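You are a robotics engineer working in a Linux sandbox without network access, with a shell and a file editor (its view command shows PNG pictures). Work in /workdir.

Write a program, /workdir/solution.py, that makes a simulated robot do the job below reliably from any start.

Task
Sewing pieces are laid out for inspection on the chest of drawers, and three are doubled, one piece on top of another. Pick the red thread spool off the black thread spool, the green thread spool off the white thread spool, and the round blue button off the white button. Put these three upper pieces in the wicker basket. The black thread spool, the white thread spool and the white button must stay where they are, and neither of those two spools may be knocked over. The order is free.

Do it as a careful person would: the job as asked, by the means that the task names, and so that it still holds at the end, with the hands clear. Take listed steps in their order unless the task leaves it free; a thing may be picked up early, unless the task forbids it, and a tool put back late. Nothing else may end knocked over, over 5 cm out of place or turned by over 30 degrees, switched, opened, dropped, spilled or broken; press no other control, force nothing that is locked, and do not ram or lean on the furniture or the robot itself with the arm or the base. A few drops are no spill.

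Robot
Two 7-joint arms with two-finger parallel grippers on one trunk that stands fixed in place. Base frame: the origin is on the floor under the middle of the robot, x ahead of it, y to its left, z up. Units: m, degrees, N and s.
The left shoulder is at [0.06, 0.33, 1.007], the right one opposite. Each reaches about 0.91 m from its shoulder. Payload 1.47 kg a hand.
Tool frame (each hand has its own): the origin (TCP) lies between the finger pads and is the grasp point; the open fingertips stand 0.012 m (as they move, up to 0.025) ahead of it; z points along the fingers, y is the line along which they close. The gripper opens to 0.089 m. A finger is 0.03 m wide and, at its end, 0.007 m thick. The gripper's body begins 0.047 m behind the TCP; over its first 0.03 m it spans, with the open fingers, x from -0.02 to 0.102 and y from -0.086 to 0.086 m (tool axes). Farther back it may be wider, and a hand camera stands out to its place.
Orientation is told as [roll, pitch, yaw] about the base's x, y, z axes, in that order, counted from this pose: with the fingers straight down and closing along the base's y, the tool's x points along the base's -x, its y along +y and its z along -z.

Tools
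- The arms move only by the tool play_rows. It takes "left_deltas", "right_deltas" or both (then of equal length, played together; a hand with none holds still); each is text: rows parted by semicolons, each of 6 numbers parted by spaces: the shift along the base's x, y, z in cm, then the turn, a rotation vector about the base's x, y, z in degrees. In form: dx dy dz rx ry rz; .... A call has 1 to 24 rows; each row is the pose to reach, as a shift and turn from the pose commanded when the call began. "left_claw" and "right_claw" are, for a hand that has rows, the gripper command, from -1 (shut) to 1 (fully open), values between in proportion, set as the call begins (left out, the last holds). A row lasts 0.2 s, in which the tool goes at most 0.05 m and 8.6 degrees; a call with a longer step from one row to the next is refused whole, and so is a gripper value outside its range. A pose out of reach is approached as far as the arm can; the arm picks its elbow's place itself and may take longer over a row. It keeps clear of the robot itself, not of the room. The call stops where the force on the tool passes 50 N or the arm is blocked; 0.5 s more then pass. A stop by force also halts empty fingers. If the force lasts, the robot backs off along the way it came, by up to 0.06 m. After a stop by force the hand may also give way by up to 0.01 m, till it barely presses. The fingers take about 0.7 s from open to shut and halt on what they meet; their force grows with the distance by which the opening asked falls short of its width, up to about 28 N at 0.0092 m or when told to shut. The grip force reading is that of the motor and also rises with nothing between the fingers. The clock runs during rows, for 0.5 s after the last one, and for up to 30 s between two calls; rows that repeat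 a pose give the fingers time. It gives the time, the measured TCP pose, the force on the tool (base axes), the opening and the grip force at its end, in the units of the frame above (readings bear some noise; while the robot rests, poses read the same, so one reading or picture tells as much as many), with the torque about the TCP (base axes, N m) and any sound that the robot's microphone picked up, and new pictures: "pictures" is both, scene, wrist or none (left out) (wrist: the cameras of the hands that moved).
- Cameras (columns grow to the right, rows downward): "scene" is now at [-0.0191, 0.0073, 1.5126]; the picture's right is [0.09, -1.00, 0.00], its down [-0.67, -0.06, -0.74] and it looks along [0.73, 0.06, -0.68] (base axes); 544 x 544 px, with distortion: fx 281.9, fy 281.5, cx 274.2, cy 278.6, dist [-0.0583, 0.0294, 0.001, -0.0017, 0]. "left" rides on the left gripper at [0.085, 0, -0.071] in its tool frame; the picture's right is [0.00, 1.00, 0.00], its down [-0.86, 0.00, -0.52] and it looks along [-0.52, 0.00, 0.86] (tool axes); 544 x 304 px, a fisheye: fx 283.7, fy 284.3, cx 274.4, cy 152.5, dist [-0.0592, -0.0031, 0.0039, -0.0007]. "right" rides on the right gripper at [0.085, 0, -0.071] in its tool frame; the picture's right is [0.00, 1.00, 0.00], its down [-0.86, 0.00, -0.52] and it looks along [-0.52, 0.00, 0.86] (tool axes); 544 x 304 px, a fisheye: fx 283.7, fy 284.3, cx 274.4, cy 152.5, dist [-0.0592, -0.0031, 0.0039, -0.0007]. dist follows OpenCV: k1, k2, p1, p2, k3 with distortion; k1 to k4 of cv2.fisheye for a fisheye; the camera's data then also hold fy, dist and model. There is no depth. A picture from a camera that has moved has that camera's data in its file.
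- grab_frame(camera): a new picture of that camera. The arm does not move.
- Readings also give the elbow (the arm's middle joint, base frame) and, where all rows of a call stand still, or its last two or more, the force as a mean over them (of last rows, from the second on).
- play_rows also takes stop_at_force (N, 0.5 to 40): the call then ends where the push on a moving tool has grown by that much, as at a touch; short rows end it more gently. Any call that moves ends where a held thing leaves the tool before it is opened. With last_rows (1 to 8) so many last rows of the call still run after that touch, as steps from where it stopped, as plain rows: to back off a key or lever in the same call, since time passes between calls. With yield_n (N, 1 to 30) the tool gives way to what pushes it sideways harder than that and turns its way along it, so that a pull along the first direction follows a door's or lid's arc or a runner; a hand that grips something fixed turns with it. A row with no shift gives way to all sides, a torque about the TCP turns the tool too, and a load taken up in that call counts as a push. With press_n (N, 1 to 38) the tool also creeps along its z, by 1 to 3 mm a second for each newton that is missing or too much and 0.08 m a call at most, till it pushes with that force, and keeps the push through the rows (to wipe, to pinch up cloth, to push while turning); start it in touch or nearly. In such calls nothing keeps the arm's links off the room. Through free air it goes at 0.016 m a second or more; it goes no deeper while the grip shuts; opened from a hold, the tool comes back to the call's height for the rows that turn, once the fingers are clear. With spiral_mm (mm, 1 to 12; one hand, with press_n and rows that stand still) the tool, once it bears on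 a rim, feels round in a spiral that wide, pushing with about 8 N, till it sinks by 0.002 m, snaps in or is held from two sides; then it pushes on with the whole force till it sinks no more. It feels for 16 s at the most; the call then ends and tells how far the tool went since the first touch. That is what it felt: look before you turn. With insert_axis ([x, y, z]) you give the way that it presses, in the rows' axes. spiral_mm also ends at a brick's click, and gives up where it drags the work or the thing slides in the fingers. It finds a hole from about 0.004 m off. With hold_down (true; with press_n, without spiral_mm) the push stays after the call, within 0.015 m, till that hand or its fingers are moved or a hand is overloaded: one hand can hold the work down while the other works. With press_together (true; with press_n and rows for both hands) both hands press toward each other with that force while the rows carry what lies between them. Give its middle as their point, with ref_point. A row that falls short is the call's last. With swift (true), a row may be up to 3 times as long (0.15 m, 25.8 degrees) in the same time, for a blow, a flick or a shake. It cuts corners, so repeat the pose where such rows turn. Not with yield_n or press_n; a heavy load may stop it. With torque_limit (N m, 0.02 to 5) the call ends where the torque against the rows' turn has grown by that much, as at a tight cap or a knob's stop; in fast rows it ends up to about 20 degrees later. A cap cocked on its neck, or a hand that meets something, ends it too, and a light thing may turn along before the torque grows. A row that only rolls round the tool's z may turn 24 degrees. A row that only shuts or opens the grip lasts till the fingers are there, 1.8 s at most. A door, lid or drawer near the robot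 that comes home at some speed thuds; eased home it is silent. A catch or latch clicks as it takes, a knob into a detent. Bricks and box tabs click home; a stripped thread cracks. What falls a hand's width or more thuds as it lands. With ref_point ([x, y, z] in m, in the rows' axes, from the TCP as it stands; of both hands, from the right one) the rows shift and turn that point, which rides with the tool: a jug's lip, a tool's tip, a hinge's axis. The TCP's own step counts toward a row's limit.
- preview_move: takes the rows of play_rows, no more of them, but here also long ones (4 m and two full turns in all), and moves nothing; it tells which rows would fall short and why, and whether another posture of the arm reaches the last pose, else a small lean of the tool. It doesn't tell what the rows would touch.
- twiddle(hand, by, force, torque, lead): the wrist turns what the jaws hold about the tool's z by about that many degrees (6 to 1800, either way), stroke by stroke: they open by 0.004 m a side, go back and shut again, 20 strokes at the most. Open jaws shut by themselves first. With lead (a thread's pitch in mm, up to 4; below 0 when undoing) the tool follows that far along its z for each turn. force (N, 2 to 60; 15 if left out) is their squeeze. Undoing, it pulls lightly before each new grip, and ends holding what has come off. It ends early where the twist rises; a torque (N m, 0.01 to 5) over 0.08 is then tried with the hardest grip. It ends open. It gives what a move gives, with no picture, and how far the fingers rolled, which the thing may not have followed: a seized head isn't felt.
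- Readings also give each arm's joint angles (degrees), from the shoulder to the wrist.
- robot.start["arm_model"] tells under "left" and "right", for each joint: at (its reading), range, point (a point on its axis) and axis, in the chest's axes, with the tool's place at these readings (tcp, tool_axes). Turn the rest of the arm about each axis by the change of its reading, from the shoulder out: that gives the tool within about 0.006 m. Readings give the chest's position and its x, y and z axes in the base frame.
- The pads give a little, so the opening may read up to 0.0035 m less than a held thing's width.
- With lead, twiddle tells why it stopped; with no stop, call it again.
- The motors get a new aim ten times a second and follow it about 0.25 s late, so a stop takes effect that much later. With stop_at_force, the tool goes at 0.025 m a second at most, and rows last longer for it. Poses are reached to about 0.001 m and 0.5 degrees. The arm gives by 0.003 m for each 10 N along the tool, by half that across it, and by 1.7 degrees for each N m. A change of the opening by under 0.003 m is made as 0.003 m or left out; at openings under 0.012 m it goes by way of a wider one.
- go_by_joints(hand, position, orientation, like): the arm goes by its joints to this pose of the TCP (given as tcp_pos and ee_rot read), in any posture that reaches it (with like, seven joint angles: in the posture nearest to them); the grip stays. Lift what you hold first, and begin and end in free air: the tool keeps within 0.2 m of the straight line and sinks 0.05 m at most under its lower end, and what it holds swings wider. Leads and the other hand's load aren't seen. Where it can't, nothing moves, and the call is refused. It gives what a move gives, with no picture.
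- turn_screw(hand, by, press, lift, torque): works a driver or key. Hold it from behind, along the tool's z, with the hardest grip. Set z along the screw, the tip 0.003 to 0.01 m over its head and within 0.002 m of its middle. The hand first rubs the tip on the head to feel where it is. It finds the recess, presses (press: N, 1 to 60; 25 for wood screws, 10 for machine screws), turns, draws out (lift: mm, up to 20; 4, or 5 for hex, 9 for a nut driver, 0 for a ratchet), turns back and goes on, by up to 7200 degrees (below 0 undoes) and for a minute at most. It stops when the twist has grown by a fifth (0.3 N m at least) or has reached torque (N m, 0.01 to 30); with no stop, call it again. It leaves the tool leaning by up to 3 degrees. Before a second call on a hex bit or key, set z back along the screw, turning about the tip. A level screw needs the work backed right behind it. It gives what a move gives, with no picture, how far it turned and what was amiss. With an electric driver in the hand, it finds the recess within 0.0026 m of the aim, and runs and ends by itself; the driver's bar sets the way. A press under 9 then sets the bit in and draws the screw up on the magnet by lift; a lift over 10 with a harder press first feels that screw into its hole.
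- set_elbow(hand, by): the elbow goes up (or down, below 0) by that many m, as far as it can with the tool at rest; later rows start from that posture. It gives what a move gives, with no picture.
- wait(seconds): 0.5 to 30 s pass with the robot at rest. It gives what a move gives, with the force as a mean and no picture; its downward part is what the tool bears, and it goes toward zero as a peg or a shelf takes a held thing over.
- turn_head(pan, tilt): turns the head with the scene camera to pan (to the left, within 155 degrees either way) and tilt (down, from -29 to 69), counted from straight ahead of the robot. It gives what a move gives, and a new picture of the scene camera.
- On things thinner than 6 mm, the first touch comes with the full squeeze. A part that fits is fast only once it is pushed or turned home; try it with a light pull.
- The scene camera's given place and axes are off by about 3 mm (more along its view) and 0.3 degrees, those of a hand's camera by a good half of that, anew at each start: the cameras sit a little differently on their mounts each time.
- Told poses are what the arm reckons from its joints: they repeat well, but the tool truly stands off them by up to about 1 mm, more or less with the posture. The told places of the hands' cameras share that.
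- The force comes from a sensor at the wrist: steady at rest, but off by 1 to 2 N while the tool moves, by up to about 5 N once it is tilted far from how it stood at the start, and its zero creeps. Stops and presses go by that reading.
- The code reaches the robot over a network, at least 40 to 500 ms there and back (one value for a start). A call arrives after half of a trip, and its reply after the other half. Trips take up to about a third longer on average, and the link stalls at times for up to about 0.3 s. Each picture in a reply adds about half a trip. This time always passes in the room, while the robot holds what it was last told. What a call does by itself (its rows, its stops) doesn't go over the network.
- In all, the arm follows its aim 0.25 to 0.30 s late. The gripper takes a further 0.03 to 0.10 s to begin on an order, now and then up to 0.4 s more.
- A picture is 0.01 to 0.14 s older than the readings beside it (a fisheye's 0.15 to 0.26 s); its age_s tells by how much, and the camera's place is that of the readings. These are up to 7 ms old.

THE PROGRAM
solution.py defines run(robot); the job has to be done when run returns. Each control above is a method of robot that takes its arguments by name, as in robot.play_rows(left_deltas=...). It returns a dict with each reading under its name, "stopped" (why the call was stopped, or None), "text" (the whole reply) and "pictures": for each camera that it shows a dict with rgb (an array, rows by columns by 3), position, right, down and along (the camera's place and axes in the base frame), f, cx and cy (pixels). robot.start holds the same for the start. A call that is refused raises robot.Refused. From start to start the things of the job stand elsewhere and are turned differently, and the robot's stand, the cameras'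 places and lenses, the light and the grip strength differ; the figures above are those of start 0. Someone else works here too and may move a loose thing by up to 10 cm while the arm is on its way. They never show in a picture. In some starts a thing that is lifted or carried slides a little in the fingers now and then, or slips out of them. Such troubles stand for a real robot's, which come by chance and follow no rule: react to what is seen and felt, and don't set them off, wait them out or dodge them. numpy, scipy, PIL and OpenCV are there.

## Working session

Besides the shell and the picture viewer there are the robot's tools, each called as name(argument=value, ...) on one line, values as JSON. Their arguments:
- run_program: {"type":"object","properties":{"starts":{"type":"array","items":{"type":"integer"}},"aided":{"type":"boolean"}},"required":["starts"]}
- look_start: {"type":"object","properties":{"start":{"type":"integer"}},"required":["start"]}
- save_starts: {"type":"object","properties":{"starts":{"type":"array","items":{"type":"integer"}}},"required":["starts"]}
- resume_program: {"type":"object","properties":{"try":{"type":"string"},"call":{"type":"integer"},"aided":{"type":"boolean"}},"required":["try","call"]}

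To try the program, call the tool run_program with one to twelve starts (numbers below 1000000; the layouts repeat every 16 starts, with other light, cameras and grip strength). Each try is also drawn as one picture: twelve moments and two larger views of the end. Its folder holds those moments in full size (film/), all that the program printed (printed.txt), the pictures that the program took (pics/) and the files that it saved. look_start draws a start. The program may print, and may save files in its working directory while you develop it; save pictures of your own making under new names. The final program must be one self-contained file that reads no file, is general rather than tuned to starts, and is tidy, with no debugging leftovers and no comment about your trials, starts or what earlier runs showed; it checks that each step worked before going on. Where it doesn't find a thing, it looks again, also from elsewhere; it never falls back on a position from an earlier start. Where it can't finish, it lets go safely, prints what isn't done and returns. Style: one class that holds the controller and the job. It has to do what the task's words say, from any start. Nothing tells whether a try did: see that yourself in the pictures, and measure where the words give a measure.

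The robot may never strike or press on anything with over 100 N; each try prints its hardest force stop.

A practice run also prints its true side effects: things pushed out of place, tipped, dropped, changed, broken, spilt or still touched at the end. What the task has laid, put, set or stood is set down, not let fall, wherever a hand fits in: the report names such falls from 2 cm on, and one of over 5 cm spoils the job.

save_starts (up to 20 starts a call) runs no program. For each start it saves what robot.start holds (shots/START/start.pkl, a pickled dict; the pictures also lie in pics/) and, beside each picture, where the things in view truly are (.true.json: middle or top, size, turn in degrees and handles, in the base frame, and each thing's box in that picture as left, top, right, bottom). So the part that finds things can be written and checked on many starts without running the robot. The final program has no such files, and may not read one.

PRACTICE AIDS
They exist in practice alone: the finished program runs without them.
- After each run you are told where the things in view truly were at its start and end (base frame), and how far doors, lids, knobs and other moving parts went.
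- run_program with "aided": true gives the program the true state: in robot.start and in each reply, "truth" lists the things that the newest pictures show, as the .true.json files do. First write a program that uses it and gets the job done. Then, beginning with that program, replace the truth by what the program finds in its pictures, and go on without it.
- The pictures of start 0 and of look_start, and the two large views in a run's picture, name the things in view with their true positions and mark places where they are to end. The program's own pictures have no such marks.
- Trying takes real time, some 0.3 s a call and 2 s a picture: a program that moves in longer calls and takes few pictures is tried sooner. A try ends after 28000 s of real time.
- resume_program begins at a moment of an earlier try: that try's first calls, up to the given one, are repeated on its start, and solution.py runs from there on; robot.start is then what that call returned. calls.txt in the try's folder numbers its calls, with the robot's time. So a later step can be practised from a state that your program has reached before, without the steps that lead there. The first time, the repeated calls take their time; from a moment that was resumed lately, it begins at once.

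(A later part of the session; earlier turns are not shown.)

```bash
            self.play({hand: self.shifted(grasp, up=0.025)}, step=0.02)
            self.touch_down(hand, self.shifted(grasp, up=-0.002), 1.5)
            self.let_go()
            self.rise()
        self.load = None
        self.views = []

    def rise(self):
        for hand in PARK:
            pose = self.pose(hand)
            if pose[2] < TRAVEL_LEVEL - 0.005:
                self.play({hand: self.at_level(pose, TRAVEL_LEVEL)}, step=0.02)

    # ------------------------------------------------------------------ planning

    def piece_at(self, colour, place):
        """Describes the piece at this place as an upright cylinder; one that lies is later given a turn."""
        if colour == "blue":
            radius, height = BUTTON_RADIUS, BUTTON_HEIGHT
            stacked = np.hypot(*(place - self.uncovered.get(colour, place))[:2]) < BUTTON_RADIUS
        else:
            radius, height, stacked = SPOOL_RADIUS, SPOOL_HEIGHT, place[2] > TOP + SPOOL_HEIGHT
        middle = np.array([*place[:2], TOP + height * (1.5 if stacked else 0.5)])
        return dict(colour=colour, middle=middle, radius=radius, height=height, stacked=stacked, turn=None)

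    @staticmethod
    def circle(radius, count=16):
        angles = np.linspace(0, 2 * np.pi, count, endpoint=False)
        return radius * np.c_[np.cos(angles), np.sin(angles), np.zeros(count)]

    def rims(self, piece):
        """Points round the two ends of a piece."""
        points = np.vstack([self.circle(piece["radius"]) + [0, 0, end * piece["height"]] for end in (-0.5, 0.5)])
        if piece["turn"] is not None:
            points = Rotation.from_euler("yz", [90, piece["turn"]], degrees=True).apply(points)
        return piece["middle"] + points

    def width(self, piece, pose):
        """The piece's size along the line on which the fingers close."""
        end_to_end = piece["turn"] is not None and 45 < (pose[3] - piece["turn"]) % 180 < 135
        return piece["height"] if end_to_end else 2 * piece["radius"]

    def opening(self, piece, pose):
        return self.width(piece, pose) + (0.012 if piece["colour"] == "blue" else 0.022)

    def grasp_pose(self, piece, heading, tilt):
        """The pose in which the closed pads hold the piece and nothing under it."""
        pose = np.array([*piece["middle"], heading, tilt])
        if piece["colour"] != "blue" and piece["turn"] is None:
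            return self.shifted(pose, up=SPOOL_HEIGHT / 2 - 0.005)
        width, sin, cos = self.width(piece, pose), np.sin(np.radians(tilt)), np.cos(np.radians(tilt))
        if piece["turn"] is not None:
            pose[2] = TOP + 0.002 + self.finger_depth(tilt, width)
            return self.shifted(pose, back=(pose[2] - piece["middle"][2]) * sin / cos)
        edge = piece["middle"][2] - BUTTON_HEIGHT / 2 + 0.0009
        to_corner = np.clip((edge - TOP - 0.0005) / max(sin, 1e-6), 0.005, FINGER_HALF_WIDTH)
        pose[2] = max(edge - to_corner * sin, TOP + 0.0005) + self.finger_depth(tilt, width)
        return self.shifted(pose, back=self.finger_reach(width) * sin - (FINGER_HALF_WIDTH - to_corner) * cos)

    def hover(self, grasp):
        """The pose from which the camera looks down on what is to be grasped."""
        return self.shifted(self.at_level(grasp, TRAVEL_LEVEL), back=0.03 if grasp[4] > 25 else 0)

    def plan_grasp(self, piece):
        """The hand and pose that take the piece with the most room and can also bring it into the basket."""
        obstacles = self.obstacles(without=piece)
        if piece["colour"] == "blue":
            tilts, liked, leeway = range(0, 21 if piece["stacked"] else 41, 4), 4, 5
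        else:
            tilts, liked, leeway = range(15, 56, 5), 35 if piece["turn"] is None else 20, 10
        best = np.inf, None, None
        for hand in PARK:
            bearing = self.bearing(hand, piece["middle"])
            turns = np.arange(-60, 61, 15) if piece["turn"] is None else (piece["turn"] - bearing) % 90 - [0, 90]
            options = []
            for turn, tilt in itertools.product(turns, tilts):
                grasp = self.grasp_pose(piece, bearing + turn, tilt)
                way = grasp, self.hover(grasp)
                spare = min(self.spare_reach(hand, pose) for pose in way)
                if spare > 0:
                    room = min(self.room(pose, self.opening(piece, grasp), obstacles) for pose in way)
                    options.append((self.crowding(room) + self.strain(spare, turn) + abs(tilt - liked) / leeway, grasp))
            if options:
                cost, grasp = min(options, key=lambda option: option[0])
                cost += self.plan_drop(hand, piece, grasp)[0] + (2 if hand == "right" else 0)
                dbg("   ", hand, round(cost, 2), grasp.round(3))
                if cost < best[0]:
                    best = cost, hand, grasp
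        if best[1] is None:
            raise RuntimeError(f"no hand can bring the {UPPER[piece['colour']]} to the basket")
        return best[1:]

    def plan_drop(self, hand, piece, grasp, blocked=()):
        """The cost and the pose of the best place to set the piece down in the basket."""
        obstacles, width = self.obstacles(without=piece), self.width(piece, grasp)
        held = (self.rims(piece) - grasp[:3]) @ self.tool_axes(grasp)
        taken = [place[:2] for colour, place in self.places.items() if colour in self.stored] + list(blocked)
        upright = piece["colour"] != "blue" and piece["turn"] is None
        options = []
        for along, across in itertools.product((-0.06, -0.045, -0.025, 0, 0.025, 0.045, 0.06), (-0.03, 0, 0.03)):
            spot = self.from_basket(self.basket, np.array([along, across]))
            if any(np.hypot(*(spot - other)) < 0.035 for other in taken):
                continue
            if piece["colour"] == "blue":
                spot_cost = np.hypot(along, across) / 0.05
            else:
                near, middle = (np.hypot(*(point - self.shoulders[hand][:2])) for point in (spot, self.basket[:2]))
                spot_cost = abs(abs(along) - 0.05) / 0.04 + (0.06 + middle - near) / 0.08
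            for turn, tilt in itertools.product((-30, -15, 0, 15, 30), range(10, 51, 5)):
                pose = np.array([0, 0, 0, self.bearing(hand, spot) + turn, tilt], float)
                hanging = held @ self.tool_axes(pose).T
                pose[:2] = spot - hanging.mean(axis=0)[:2]
                pose[2] = PEG_LEVEL + max(-hanging[:, 2].min(), self.finger_depth(tilt, width))
                spare = self.spare_reach(hand, self.at_level(pose, TRAVEL_LEVEL))
                if spare > 0:
                    lean = (grasp[4] - tilt) / (12 if upright else 25)
                    options.append((spot_cost + self.strain(spare, turn) + lean ** 2, pose))
        best = np.inf, None
        for cost, pose in sorted(options, key=lambda option: option[0]):
            if cost >= best[0]:
                break
            cost += self.crowding(min(self.room(self.at_level(pose, level), width + 0.014, obstacles)
                                      for level in (pose[2], TRAVEL_LEVEL)))
            if cost < best[0]:
                best = cost, pose
        return best

    def plan_way(self, start, goal, opening):
        """A pose to go by, so that the hand has room and its load does not pass over a spool."""
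        obstacles = self.obstacles()
        spools = [top for top in self.spool_tops() if self.load and not self.over_basket(top)
                  and np.hypot(*(top - self.load["middle"])[:2]) > SPOOL_RADIUS]
        options = []
        for share, back in [(1, 0), *itertools.product((0.25, 0.5), (0.03, 0.06, 0.09))]:
            via = start + share * (goal - start) - [back, 0, 0, 0, 0]
            poses = np.vstack([np.linspace(start, via, 9), np.linspace(via, goal, 9)])
            room = min(self.room(pose, opening, obstacles) for pose in poses)
            aside = min([np.hypot(*(poses[:, :2] - top[:2]).T).min() for top in spools], default=1)
            cost = (max(0.015 - room, 0) / 0.003) ** 2 + (max(0.045 - aside, 0) / 0.01) ** 2 + back / 0.04
            if not back or via[0] > CHEST_X[0] + 0.08:
                options.append((cost, via))
        return min(options, key=lambda option: option[0])[1]

    @staticmethod
    def crowding(room):
        return (max(0.022 - room, 0) / 0.005) ** 2 if room > 0.003 else np.inf

    @staticmethod
    def strain(spare, turn):
        return (max(0.025 - spare, 0) / 0.015) ** 2 + (turn / 30) ** 2

    def spool_tops(self, without=None):
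        tops = [place + [0, 0, SPOOL_HEIGHT / 2] for colour, place in self.places.items() if colour not in (without, "blue")]
        return tops + [face for colour, face in self.uncovered.items() if colour != "blue"]

    def obstacles(self, without=None):
        """Points on the basket's walls, the shelf, the clutter and the pieces, save one piece and what is under it."""
        things = [self.clutter]
        things += [self.circle(SPOOL_RADIUS + 0.002) + [*top[:2], level]
                   for top in self.spool_tops() for level in np.arange(top[2], TOP, -0.01)]
        if "blue" in self.uncovered:
            things.append(self.circle(BUTTON_RADIUS / 3) + self.uncovered["blue"])
        things = np.vstack(things)
        if without:
            own = without["radius"] + 0.008 if without["turn"] is None else without["height"] * 0.7
            things = things[np.hypot(*(things - without["middle"])[:, :2].T) > own]
        walls = [self.basket_outline(self.basket, share, inset) for share in np.linspace(0.1, 1, 10) for inset in (0, 0.012)]
        shelf = list(itertools.product((SHELF_FRONT, SHELF_FRONT + 0.04), np.arange(*CHEST_Y, 0.02), [SHELF_UNDERSIDE]))
        return np.vstack([things, *walls, shelf])

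    def hand_boxes(self, opening):
        """One half of the hand as boxes (least and greatest corner) in its tool frame."""
        half, tip = opening / 2, self.finger_reach(opening)
        return np.array([
            [(-0.015, half, tip - 0.015), (0.015, half + 0.007, tip)],  # fingertip
            [(-0.016, half, tip - 0.040), (0.016, half + 0.014, tip - 0.015)],  # finger
            [(-0.018, half, tip - 0.056), (0.018, half + 0.025, tip - 0.040)],  # knuckle
            [(-0.020, 0, tip - 0.066), (0.020, half + 0.040, tip - 0.056)],  # linkage
            [(-0.020, 0, tip - 0.100), (0.020, half + 0.052, tip - 0.066)],  # linkage
            [(-0.038, 0, -0.160), (0.038, 0.054, -0.062)],  # body
            [(-0.060, 0, -0.125), (-0.030, 0.020, -0.078)],  # box on its back
            [(0.030, 0, -0.125), (0.110, 0.020, -0.047)],  # camera
            [(-0.045, 0, -0.290), (0.045, 0.060, -0.150)],  # wrist
            [(-0.120, 0, -0.295), (0, 0.070, -0.200)],  # end of the forearm
            [(-0.015, 0, -0.035), (0.015, half, 0.020)],  # between the fingers
        ])

    def room(self, pose, opening, obstacles):
        """The least distance between the hand and the obstacles, up to a few centimetres."""
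        boxes = self.hand_boxes(opening)
        local = (obstacles - pose[:3]) @ self.tool_axes(pose)
        local[:, 1] = np.abs(local[:, 1])
        local = local[np.all((local > boxes.min(axis=(0, 1)) - 0.03) & (local < boxes.max(axis=(0, 1)) + 0.03), axis=1)]
        gaps = np.maximum(np.maximum(boxes[:, :1] - local, local - boxes[:, 1:]), 0)
        return np.sqrt((gaps ** 2).sum(axis=2).min(initial=0.03 ** 2))

    def spare_reach(self, hand, pose):
        along = self.tool_axes(pose)[:, 2]
        arm = pose[:3] - WRIST_LENGTH * along - self.shoulders[hand]
        across = np.sqrt(arm @ arm - (arm @ along) ** 2)
        return ARM_LENGTH - np.hypot(arm @ along, across - WRIST_OFFSET)

    def bearing(self, hand, point):
        x, y = point[:2] - self.shoulders[hand][:2]
        return np.degrees(np.arctan2(y, x))

    @staticmethod
    def finger_reach(opening):
        """How far the fingertips stand ahead of the TCP: they swing on 5 cm links."""
        return np.sqrt(0.05 ** 2 - (opening / 2 - 0.01) ** 2) - 0.0249

    def finger_depth(self, tilt, opening):
        """How far the fingers' lowest corner lies under the TCP."""
        tilt = np.radians(tilt)
        return self.finger_reach(opening) * np.cos(tilt) + FINGER_HALF_WIDTH * np.sin(tilt)

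    @staticmethod
    def shifted(pose, back=0.0, up=0.0):
        heading = np.radians(pose[3])
        return pose + [-back * np.cos(heading), -back * np.sin(heading), up, 0, 0]

    @staticmethod
    def at_level(pose, level):
        return np.array([*pose[:2], level, *pose[3:]])

    @staticmethod
    def tool_axes(pose):
        (cos, level), (sin, lean) = np.cos(np.radians(pose[3:])), np.sin(np.radians(pose[3:]))
        return np.array([[cos * level, sin, cos * lean], [sin * level, -cos, sin * lean], [lean, 0, -level]])

    # ------------------------------------------------------------------ pictures

    def develop(self, camera, reply):
        """Makes a view of a picture: log colour ratios, balanced by the chest's wood, and where the hands hide things."""
        view = dict(reply["pictures"][camera], camera=camera)
        logs = np.log(cv2.GaussianBlur(view["rgb"].astype(np.float32), (0, 0), 0.7) + 6)
        red, blue = logs[..., 0] - logs[..., 1], logs[..., 2] - logs[..., 1]
        if camera not in self.cast:
            grid = np.array(list(itertools.product(np.arange(*CHEST_X, 0.01), np.arange(*CHEST_Y, 0.01), [TOP])))
            reds, blues = self.sample(view, red, grid), self.sample(view, blue, grid)
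            wood = (reds > 0.35) & (reds + blues > 0.15)
            self.cast[camera] = (np.median(reds[wood]) - 0.59, np.median(blues[wood]) + 0.24) if wood.sum() > 200 else (0, 0)
        hidden = np.zeros(red.shape, np.uint8)
        for hand in PARK:
            boxes = self.hand_boxes(self.state[hand + "_gripper_width"])[:4 if hand == camera else -1]
            for box, side in itertools.product(boxes, (1, -1)):
                corners = np.array(list(itertools.product(*box.T))) * [1, side, 1]
                corners = self.state[hand + "_tcp_pos"] + corners @ self.measured_axes(hand).T
                if np.all((corners - view["position"]) @ view["along"] > 0.01):
                    cv2.fillConvexPoly(hidden, self.silhouette(view, corners), 1)
        return dict(view, logs=logs, red=red - self.cast[camera][0], blue=blue - self.cast[camera][1], hidden=hidden > 0)

    @staticmethod
    def lens(view):
        matrix = np.array([[view["f"], 0, view["cx"]], [0, view["fy"], view["cy"]], [0, 0, 1.0]])
        return matrix, np.array(view["dist"], float), np.array([view["right"], view["down"], view["along"]], float)

    def project(self, view, points):
        matrix, distortion, axes = self.lens(view)
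        local = (np.reshape(points, (-1, 1, 3)) - view["position"]) @ axes.T
        local[..., 2] = np.maximum(local[..., 2], 1e-3)
        model = cv2.fisheye if view["model"] == "fisheye" else cv2
        pixels = model.projectPoints(local, np.zeros(3), np.zeros(3), matrix, distortion)[0]
        return pixels.reshape(np.shape(points)[:-1] + (2,))

    def ray(self, view, pixel):
        matrix, distortion, axes = self.lens(view)
        model = cv2.fisheye if view["model"] == "fisheye" else cv2
        direction = np.append(model.undistortPoints(np.array([[pixel]], float), matrix, distortion), 1) @ axes
        return direction / np.linalg.norm(direction)

    @staticmethod
    def at_height(origin, direction, level):
        return origin + direction * (level - origin[2]) / min(direction[2], -1e-6)

    def sample(self, view, image, points):
        """What an image that belongs to a view shows at these points of the room; 0 outside the picture."""
        pixels = self.project(view, points).astype(np.float32).reshape(len(points), -1, 2)
        values = cv2.remap(image.astype(np.float32), pixels, None, cv2.INTER_LINEAR)
        return values.reshape(points.shape[:-1] + image.shape[2:])

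    def silhouette(self, view, points):
        return cv2.convexHull(np.round(self.project(view, points)).astype(np.int32))

    @staticmethod
    def level_grid(centre, cells, cell):
        steps = np.arange(-cells, cells + 1) * cell
        return centre + np.dstack([*np.meshgrid(steps, steps, indexing="ij"), np.zeros((len(steps),) * 2)])

    @staticmethod
    def mask(view, colour):
        red, blue = view["red"], view["blue"]
        if colour == "wood":
            return (red > 0.36) & (red < 0.85) & (red + blue > 0.12)
        if colour == "red":
            return red > 0.95
        if colour == "green":
            return (red < -0.12) & (blue < -0.25)
        return (blue - red > 0.25) & (blue > 0.12)

    # ------------------------------------------------------------------ finding the pieces

    def sightings(self, view, colour):
        """The patches of a colour in a view, as (camera position, direction, solid angle)."""
        mask = self.mask(view, colour).astype(np.uint8)
        mask = cv2.morphologyEx(mask, cv2.MORPH_CLOSE, np.ones((3, 3), np.uint8))
        _, _, stats, centres = cv2.connectedComponentsWithStats(mask)
        return [(np.array(view["position"]), self.ray(view, centre), area / view["f"] ** 2)
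                for area, centre in zip(stats[1:, cv2.CC_STAT_AREA], centres[1:]) if area >= 8]

    @staticmethod
    def meeting_point(sightings):
        projectors = [np.eye(3) - np.outer(direction, direction) for _, direction, _ in sightings]
        return np.linalg.solve(sum(projectors), sum(p @ s[0] for p, s in zip(projectors, sightings)))

    def find_on_chest(self, colour):
        """Where patches of the piece's colour and size in two or more views meet over the chest, or None."""
        if colour == "blue":
            levels, largest, wanted = (TOP - 0.004, TOP + 0.014), 650e-6, 170e-6
        else:
            levels, largest, wanted = (TOP + 0.008, TOP + 2 * SPOOL_HEIGHT), 1500e-6, 330e-6
        seen = [self.sightings(view, colour) for view in self.views]

        def match(point, sighting):
            origin, direction, angle = sighting
            distance = (point - origin) @ direction
            miss, area = np.linalg.norm(point - origin - distance * direction), angle * distance ** 2
            return (miss, area) if miss < 0.008 + 0.005 * distance and wanted / 4 < area < largest else None

        best = 0, None
        for first, second in itertools.combinations(seen, 2):
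            for pair in itertools.product(first, second):
                if abs(pair[0][1] @ pair[1][1]) > np.cos(np.radians(12)):
                    continue
                point = self.meeting_point(pair)
                if not (self.over_chest(point) and all(match(point, sighting) for sighting in pair)):
                    continue
                support = [sighting for view in seen for sighting in view if match(point, sighting)]
                misses, areas = np.array([match(point, sighting) for sighting in support]).T
                point = self.meeting_point(support)
                score = np.sum(1 - misses / 0.02)
                if levels[0] < point[2] < levels[1] and areas.max() > wanted and score > best[0]:
                    best = score, point
        return best[1]

    def find_in_basket(self, colour):
        """Where the largest patch of the piece's colour lies that is seen down through the basket's mouth, or None."""
        level, least = (PEG_LEVEL, 40e-6) if colour == "blue" else (PEG_LEVEL + 0.018, 120e-6)
        best = least, None
        for view in self.views:
            for origin, direction, angle in self.sightings(view, colour):
                place = self.at_height(origin, direction, level)
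                area = angle * np.sum((place - origin) ** 2)
                if direction[2] < -0.55 and area > best[0] and self.over_basket(self.at_height(origin, direction, RIM_LEVEL)):
                    best = area, place
        return best[1]

    @staticmethod
    def over_chest(point):
        return CHEST_X[0] < point[0] < CHEST_X[1] and CHEST_Y[0] < point[1] < CHEST_Y[1]

    def is_bare(self, face):
        """Whether a view shows the chest's wood where this face of a piece should be."""
        return any(self.sample(view, self.mask(view, "wood") & ~view["hidden"], face + self.circle(0.006)).mean() > 0.7
                   for view in self.views)

    def closest_view(self, point):
        return min(self.views[-2:][::-1], key=lambda view: np.linalg.norm(point - view["position"]))

    def aim(self, piece, grasp, span):
        """Measures the piece in a close view and returns the grasp moved onto it."""
        turn = piece["turn"]
        if not (self.measure_upright(piece, span) if turn is None else self.measure_lying(piece)):
            raise RuntimeError(f"the {UPPER[piece['colour']]} is not where it was seen")
        change = 0 if turn is None else (piece["turn"] - turn + 90) % 180 - 90
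        if abs(change) > 20:
            raise RuntimeError(f"the {UPPER[piece['colour']]} has rolled")
        return self.grasp_pose(piece, grasp[3] + change, grasp[4])

    def measure_upright(self, piece, span):
        """Moves the piece's middle under the best level circle of its size nearby; tells whether there is one."""
        cell, radius, face = 0.0005, piece["radius"], piece["middle"] + [0, 0, piece["height"] / 2]
        view, shifts, cells = self.closest_view(face), int(span / cell), int((span + radius + 0.003) / cell)
        patch = self.sample(view, view["logs"], self.level_grid(face, cells, cell))

        def window(offset):
            row, column = cells - shifts + np.round(offset[:2] / cell).astype(int)
            return patch[row:row + 2 * shifts + 1, column:column + 2 * shifts + 1]

        contrasts = [np.linalg.norm(window(way * (radius - 0.001)) - window(way * (radius + 0.001)), axis=2)
                     for way in self.circle(1, 48)]
        score = np.tanh(np.array(contrasts) / 0.6).mean(axis=0)
        piece["middle"] = piece["middle"] + [*(np.array(np.unravel_index(score.argmax(), score.shape)) - shifts) * cell, 0]
        dbg("    aim", self.state["time"], piece["middle"].round(4), round(float(score.max()), 2))
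        if piece["colour"] == "blue":
            return score.max() > 0.35 and self.sample(view, self.mask(view, "blue"), piece["middle"] + self.circle(0.006)).mean() > 0.4
        return score.max() > 0.35

    def measure_lying(self, piece):
        """Takes the middle and turn of a spool whose thread shows from above; tells whether it does."""
        cell, middle = 0.001, np.array([*piece["middle"][:2], TOP + SPOOL_RADIUS])
        view, grid = self.closest_view(middle), self.level_grid(middle, 40, cell)
        thread = (self.sample(view, self.mask(view, piece["colour"]), grid) > 0.5).astype(np.uint8)
        _, labels = cv2.connectedComponents(cv2.morphologyEx(thread, cv2.MORPH_CLOSE, np.ones((7, 7), np.uint8)))
        points = grid[labels == np.bincount(labels[labels > 0], minlength=2)[1:].argmax() + 1]
        dbg("    lying area", len(points))
        if len(points) * cell ** 2 < 450e-6:
            return False
        x, y = np.linalg.eigh(np.cov(points[:, :2].T))[1][:, 1]
        piece.update(middle=points.mean(axis=0), turn=np.degrees(np.arctan2(y, x)))
        dbg("    lying", piece["middle"].round(4), round(piece["turn"], 1))
        return True

    # ------------------------------------------------------------------ finding the basket and the clutter

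    @staticmethod
    def from_basket(basket, local):
        cos, sin = np.cos(np.radians(basket[2])), np.sin(np.radians(basket[2]))
        return basket[:2] + local @ np.array([[cos, sin], [-sin, cos]])

    def basket_outline(self, basket, share=1.0, inset=0.0):
        """Points round the basket's wall, at a share of its height."""
        half = np.array(BASKET_BASE) + share * np.subtract(BASKET_RIM, BASKET_BASE) - inset
        circle = self.circle(1, 96)[:, :2]
        local = half * circle / (circle ** 10).sum(axis=1, keepdims=True) ** 0.1
        return np.c_[self.from_basket(basket, local), np.full(len(local), TOP + share * (RIM_LEVEL - TOP))]

    def over_basket(self, point):
        mouth = self.basket_outline(self.basket, inset=0.010)[:, :2].astype(np.float32)
        return cv2.pointPolygonTest(mouth, (float(point[0]), float(point[1])), False) > 0

    def basket_mask(self, view, basket, margin=0.0):
        shell = [self.basket_outline(basket, share, inset - margin)[::2] for share, inset in ((0, 0), (0.92, 0), (1, 0.005))]
        inside = np.zeros(view["red"].shape, np.uint8)
        return cv2.fillConvexPoly(inside, self.silhouette(view, np.vstack(shell)), 1) > 0

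    @staticmethod
    def wicker(view):
        """+1 where a view shows rough, straw-coloured stuff, -1 where something else, 0 behind the hands."""
        light = view["logs"].mean(axis=2)
        rough = cv2.GaussianBlur(np.abs(light - cv2.GaussianBlur(light, (0, 0), 2.5)), (0, 0), 3) > 0.035
        straw = (cv2.GaussianBlur(view["blue"], (0, 0), 1.2) < -0.33) & (view["red"] > 0.05) & (view["red"] < 0.42)
        disc = cv2.getStructuringElement(cv2.MORPH_ELLIPSE, (9, 9))
        mask = cv2.morphologyEx((straw & rough).astype(np.uint8), cv2.MORPH_CLOSE, disc)
        return np.where(view["hidden"], 0, cv2.morphologyEx(mask, cv2.MORPH_OPEN, disc).astype(np.int8) * 2 - 1)

    def find_basket(self, views):
        """The basket's pose whose silhouette covers the wicker in the views best, or None."""
        maps = [self.wicker(view) for view in views]
        scales = [((view["position"][2] - RIM_LEVEL) / view["along"][2] / view["f"]) ** 2 for view in views]

        def covered(basket):
            """The wicker's and the other things' area within the silhouettes, in square metres."""
            shown = [signs[self.basket_mask(view, basket)] for view, signs in zip(views, maps)]
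            return np.dot(scales, [[np.count_nonzero(signs > 0), np.count_nonzero(signs < 0)] for signs in shown])

        def misfit(basket):
            return covered(basket) @ [-1, 1]

        seeds = [] if self.basket is None else [self.basket]
        for view, signs in zip(views, maps):
            _, _, stats, centres = cv2.connectedComponentsWithStats((signs > 0).astype(np.uint8))
            for centre in centres[1:][stats[1:, cv2.CC_STAT_AREA] > 800]:
                point = self.at_height(np.array(view["position"]), self.ray(view, centre), TOP + 0.05)
                if self.over_chest(point):
                    seeds += [np.array([*point[:2], turn]) for turn in range(0, 180, 30)]
        fits = [minimize(misfit, seed, method="Nelder-Mead", options=dict(
            initial_simplex=seed + np.vstack([np.zeros(3), np.diag([0.02, 0.02, 12])]), maxfev=90))
            for seed in sorted(seeds, key=misfit)[:3]]
        if not fits:
            return None
        basket = min(fits, key=lambda fit: fit.fun).x
        wicker, other = covered(basket)
        dbg("    basket", basket.round(4), round(wicker, 4), round(other / (wicker + 1e-9), 3))
        return basket if wicker > 0.015 and other < 0.3 * wicker else None

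    def find_clutter(self, views):
        """Points on the columns that rise from the chest as far as no view shows its wood through them."""
        axes = np.arange(*CHEST_X, 0.008), np.arange(*CHEST_Y, 0.008), TOP + np.arange(0.004, 0.23, 0.012)
        grid = np.stack(np.meshgrid(*axes, indexing="ij"), axis=-1)
        wood, other = 0, 0
        for view in views:
            shown = ~(view["hidden"] | self.basket_mask(view, self.basket, margin=0.01))
            wood = wood + (self.sample(view, self.mask(view, "wood") & shown, grid) > 0.5)
            other = other + (self.sample(view, ~self.mask(view, "wood") & shown, grid[:, :, 0]) > 0.5)
        bare = np.flatnonzero((wood[..., 0] >= 2).sum(axis=0) > 10)
        on_chest = np.isin(np.arange(len(axes[1])), np.arange(bare.min(initial=999) + 1, bare.max(initial=0)))
        solid = np.logical_and.accumulate(wood == 0, axis=2) & ((other >= 2) & on_chest)[..., None]
        solid[..., 0] &= solid[..., 1]
        return grid[solid & ~binary_erosion(solid)]

    # ------------------------------------------------------------------ moving

    def measured_axes(self, hand):
        return Rotation.from_euler("xyz", self.state[hand + "_ee_rot"], degrees=True).as_matrix() @ FINGERS_DOWN

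    def pose(self, hand):
        """The measured pose; the heading counts from the side through which the wrist can turn."""
        axes = self.measured_axes(hand)
        heading = np.arctan2(axes[0, 1], -axes[1, 1])
        tilt = np.arctan2(axes[0, 2] * np.cos(heading) + axes[1, 2] * np.sin(heading), -axes[2, 2])
        least = -240 if hand == "left" else -120
        return np.array([*self.state[hand + "_tcp_pos"], (np.degrees(heading) - least) % 360 + least, np.degrees(tilt)])

    def note(self, reply):
        self.state = reply
        self.views += [self.develop(camera, reply) for camera in reply["pictures"]]

    def play(self, goals, step=0.04, opening=None, pictures=None, touch=None):
        """Moves the hands straight to their goal poses; returns why they were stopped, or None."""
        while True:
            ways = {hand: np.array(goal) - self.pose(hand) for hand, goal in goals.items()}
            needed = int(np.ceil(max(max(np.linalg.norm(way[:3]) / step, np.linalg.norm(way[3:]) / 7, 1)
                                     for way in ways.values())))
            count = min(needed, 22)
            arguments = {} if touch is None else {"stop_at_force": touch}
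            for hand, way in ways.items():
                start, axes = self.pose(hand), self.measured_axes(hand)
                rows = []
                for share in np.arange(1, count + 1) / needed:
                    turn = Rotation.from_matrix(self.tool_axes(start + share * way) @ axes.T).as_rotvec(degrees=True)
                    rows.append(" ".join(f"{value:.3f}" for value in (*(100 * share * way[:3]), *turn)))
                arguments[hand + "_deltas"] = ";".join(rows + rows[-1:] * (2 if pictures else 1))
            for hand, width in (opening or {}).items():
                arguments[hand + "_claw"] = self.claw(width)
            if pictures and count == needed:
                arguments["pictures"] = pictures
            self.note(self.robot.play_rows(**arguments))
            stuck = all(np.linalg.norm(goals[hand][:3] - self.pose(hand)[:3]) > np.linalg.norm(way[:3]) - step
                        for hand, way in ways.items())
            if self.state["stopped"] or count == needed or stuck:
                return self.state["stopped"]

    def move_hands(self, goals, **options):
        stopped = self.play(goals, **options)
        if stopped:
            raise RuntimeError(stopped)
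        for hand, goal in goals.items():
            error = np.abs(self.pose(hand) - goal)
            if error[:3].max() > 0.004 or error[3:].max() > 3:
                raise RuntimeError(f"the {hand} hand did not get to where it was sent")

    def move(self, hand, goal, **options):
        self.move_hands({hand: goal}, **options)

    def travel(self, hand, goal, opening):
        """Takes one hand across the chest, and a picture with each hand when it is there."""
        step, opening_order = (0.03, None) if self.load else (0.04, {hand: opening})
        via = self.plan_way(self.pose(hand), goal, opening)
        if not np.allclose(via, goal):
            dbg("    via", via.round(3))
            self.move(hand, via, step=step, opening=opening_order)
        self.move_hands({**PARK, hand: goal}, step=step, opening=opening_order, pictures="wrist")

    def touch_down(self, hand, goal, force, step=0.0015):
        """Moves the hand gently toward a pose; tells whether it was stopped before."""
        return self.play({hand: goal}, step=step, touch=force) is not None

    @staticmethod
    def claw(opening):
        return float(np.clip(2 * opening / FULL_OPENING - 1, -1, 1))

    def grip(self, hand, opening):
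        rows = ";".join(["0 0 0 0 0 0"] * 4)
        self.note(self.robot.play_rows(**{hand + "_deltas": rows, hand + "_claw": self.claw(opening)}))

    def unfold(self):
        """Takes the hands apart, halfway round to their working posture, and turns the head to the chest."""
        self.play({"left": (0.38, 0.30, 1.24, -100, 0), "right": (0.38, -0.34, 1.24, 100, 0)})
        self.robot.turn_head(pan=0, tilt=38)


def run(robot):
    SewingJob(robot).run()
E
python3 - <<'E'
s=open('/workdir/dev/job.py').read()
s=s.replace("from scipy.optimize import minimize","from scipy.ndimage import binary_erosion\nfrom scipy.optimize import minimize")
s=s.replace("self.move_hands(PARK, opening=FULL_OPENING, pictures=\"both\")","self.move_hands(PARK, opening=dict.fromkeys(PARK, FULL_OPENING), pictures=\"both\")")
open('/workdir/dev/job.py','w').write(s)
E
cat > harness.py <<'E'


import pickle as _pickle
_dbg=open('debug.txt','w')
def dbg(*a): print(*a,file=_dbg,flush=True)
_print=print
def print(*a,**k):
    _print(*a,**k)
    if 'file' not in k: _print(*a,file=_dbg,flush=True)
np.set_printoptions(suppress=True,linewidth=200)
class _Logged:
    def __init__(s, robot): s._r=robot; s.log=[('start',{},dict(robot.start))]; s.start=robot.start; s.Refused=robot.Refused
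    def __getattr__(s,name):
        f=getattr(s._r,name)
        def g(**kw):
            rep=f(**kw); s.log.append((name,kw,{k:v for k,v in rep.items()}))
            if rep.get('stopped') and 'changed by as much' not in rep['stopped']: dbg('  STOP call',len(s.log)-1,rep['stopped'],rep.get('heard'))
            if rep.get('pictures'): dbg('        call',len(s.log)-1,list(rep['pictures']))
            return rep
        return g
def run(robot):
    r=_Logged(robot)
    try: SewingJob(r).run()
    finally: _pickle.dump(r.log,open('log.pkl','wb'))
E
cat > t4.py <<'E'
import job,time,numpy as np
from job import *
from sheet import log
job.dbg=print
np.set_printoptions(suppress=True,linewidth=200)
class R: pass
def make(L,upto):
    r=R(); r.start=L[0][2]; j=SewingJob(r); j.note(L[upto][2]); return j
if __name__=='__main__':
  for run in ['007_start0','007_start1','007_start2','007_start4']:
    L=log(run); t=time.time(); j=make(L,3); j.basket=j.find_basket(j.views); t1=time.time()
    j.clutter=j.find_clutter(j.views); t2=time.time(); print(j.pieces_show(),j.places,j.stored,len(j.clutter)); t3=time.time()
    for c in UPPER:
        p=j.piece_at(c,j.places[c]); h,g=j.plan_grasp(p); d=j.plan_drop(h,p,g); j.load=dict(p); del j.places[c]; j.uncovered[c]=p['middle']-[0,0,p['height']/2]
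        print(c,h,g.round(3),d[1].round(3),'via',j.plan_way(j.hover(g),j.at_level(d[1],TRAVEL_LEVEL),0.028).round(3)); j.load=None
        j.places[c]=np.array([*d[1][:2],0.985]); j.stored.add(c)
    print(t1-t,t2-t1,t3-t2,time.time()-t3)
E
python3 t4.py
```

```text
    basket [ 0.6413  0.1341 85.9898] 0.0697 0.064
True {'blue': array([ 0.53655989, -0.14915354,  0.95631925]), 'red': array([ 0.65509629, -0.12999988,  1.00946405]), 'green': array([ 0.6540159 , -0.23001337,  1.0094212 ])} set() 5458
    left 2.08 [  0.533  -0.145   0.979 -45.138  12.   ]
    right 10.02 [ 0.535 -0.15   0.979 35.798  4.   ]
blue left [  0.533  -0.145   0.979 -45.138  12.   ] [  0.637   0.136   0.995 -18.602  10.   ] via [  0.637   0.136   1.088 -18.602  10.   ]
    left 2.88 [  0.655  -0.13    1.031 -37.687  35.   ]
    right 10.71 [ 0.655 -0.13   1.031  3.591 35.   ]
red left [  0.655  -0.13    1.031 -37.687  35.   ] [  0.641   0.088   1.008 -22.589  25.   ] via [  0.641   0.088   1.088 -22.589  25.   ]
    left 5.59 [  0.654  -0.23    1.031 -43.297  40.   ]
    right 13.88 [ 0.654 -0.23   1.031  9.572 35.   ]
green left [  0.654  -0.23    1.031 -43.297  40.   ] [ 0.649  0.18   1.008 15.535 25.   ] via [  0.606  -0.112   1.088 -28.589  36.25 ]
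0.3539588451385498 0.15321111679077148 0.012401580810546875 3.6360087394714355
    basket [ 0.7632  0.1394 80.5829] 0.0544 0.057
True {'blue': array([ 0.57110771, -0.05153491,  0.95815635]), 'red': array([ 0.69034715, -0.03186668,  1.01113114]), 'green': array([ 0.68946082, -0.13155801,  1.01127026])} set() 4519
    left 5.52 [  0.568  -0.049   0.979 -36.748   8.   ]
    right inf [ 0.57  -0.053  0.979 43.574  4.   ]
blue left [  0.568  -0.049   0.979 -36.748   8.   ] [  0.787   0.161   0.997 -13.062  25.   ] via [  0.787   0.161   1.088 -13.062  25.   ]
    left 10.36 [ 0.69  -0.032  1.031  0.134 35.   ]
    right inf [ 0.69  -0.032  1.031 55.305 35.   ]
red left [ 0.69  -0.032  1.031  0.134 35.   ] [ 0.762  0.115  1.008 -2.124 25.   ] via [ 0.656  0.005  1.088 -0.43  32.5  ]
    left 9.19 [  0.689  -0.132   1.031 -36.257  35.   ]
    right inf [ 0.689 -0.132  1.031 17.49  35.   ]
green left [  0.689  -0.132   1.031 -36.257  35.   ] [ 0.776  0.2    1.008 19.548 25.   ] via [  0.633  -0.035   1.088 -22.306  32.5  ]
0.32543230056762695 0.13892674446105957 0.014009714126586914 3.656395673751831
    basket [  0.6587   0.1576 -11.1006] 0.0656 0.068
True {'blue': array([ 0.56946007, -0.01205922,  0.95604849]), 'red': array([0.68914875, 0.00734162, 1.00882889]), 'green': array([ 0.68805937, -0.09173362,  1.00866183])} set() 5055
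    left 9.39 [  0.568  -0.011   0.979 -33.888   4.   ]
    right 12.56 [ 0.565 -0.015  0.979 31.977 12.   ]
blue left [  0.568  -0.011   0.979 -33.888   4.   ] [  0.688   0.13    0.997 -48.292  35.   ] via [  0.688   0.13    1.088 -48.292  35.   ]
    left 11.88 [  0.689   0.007   1.031 -87.158  35.   ]
    right 10.32 [ 0.689  0.007  1.031 58.207 35.   ]
red right [ 0.689  0.007  1.031 58.207 35.   ] [ 0.635  0.164  1.007 55.627 30.   ] via [ 0.635  0.164  1.088 55.627 30.   ]
    left 15.01 [  0.688  -0.092   1.031 -48.889  35.   ]
    right 14.3 [ 0.688 -0.092  1.031 20.781 35.   ]
green right [ 0.688 -0.092  1.031 20.781 35.   ] [ 0.705  0.177  1.008 23.097 50.   ] via [ 0.611 -0.033  1.088 21.36  38.75 ]
0.3305320739746094 0.10880255699157715 0.01369786262512207 5.44850754737854
    basket [ 0.5853  0.1521 86.0873] 0.0791 0.05
True {'blue': array([ 0.6117589 , -0.09738232,  0.95702376]), 'red': array([ 0.7305247 , -0.07795027,  1.01098732]), 'green': array([ 0.72950335, -0.17799209,  1.01098425])} set() 3561
    left 2.99 [  0.607  -0.094   0.979 -37.749  16.   ]
    right 7.52 [ 0.61  -0.098  0.979 37.865  4.   ]
blue left [  0.607  -0.094   0.979 -37.749  16.   ] [  0.582   0.153   0.995 -18.699  10.   ] via [  0.582   0.153   1.088 -18.699  10.   ]
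    left 2.67 [  0.731  -0.078   1.031 -31.306  35.   ]
    right 9.04 [ 0.731 -0.078  1.031  5.606 35.   ]
red left [  0.731  -0.078   1.031 -31.306  35.   ] [  0.585   0.106   1.008 -23.093  25.   ] via [  0.585   0.106   1.088 -23.093  25.   ]
    left 9.03 [  0.73   -0.178   1.031 -37.18   50.   ]
    right 8.8 [ 0.73  -0.178  1.031 12.798 35.   ]
green right [ 0.73  -0.178  1.031 12.798 35.   ] [ 0.59   0.197  1.007 14.921 30.   ] via [ 0.59   0.197  1.088 14.921 30.   ]
0.34003639221191406 0.10889816284179688 0.012916326522827148 3.3384721279144287
```

```bash
cd /workdir && cat dev/job.py dev/harness.py > solution.py && python3 -c "import ast;ast.parse(open('solution.py').read())"
```

```text
(no output)
```

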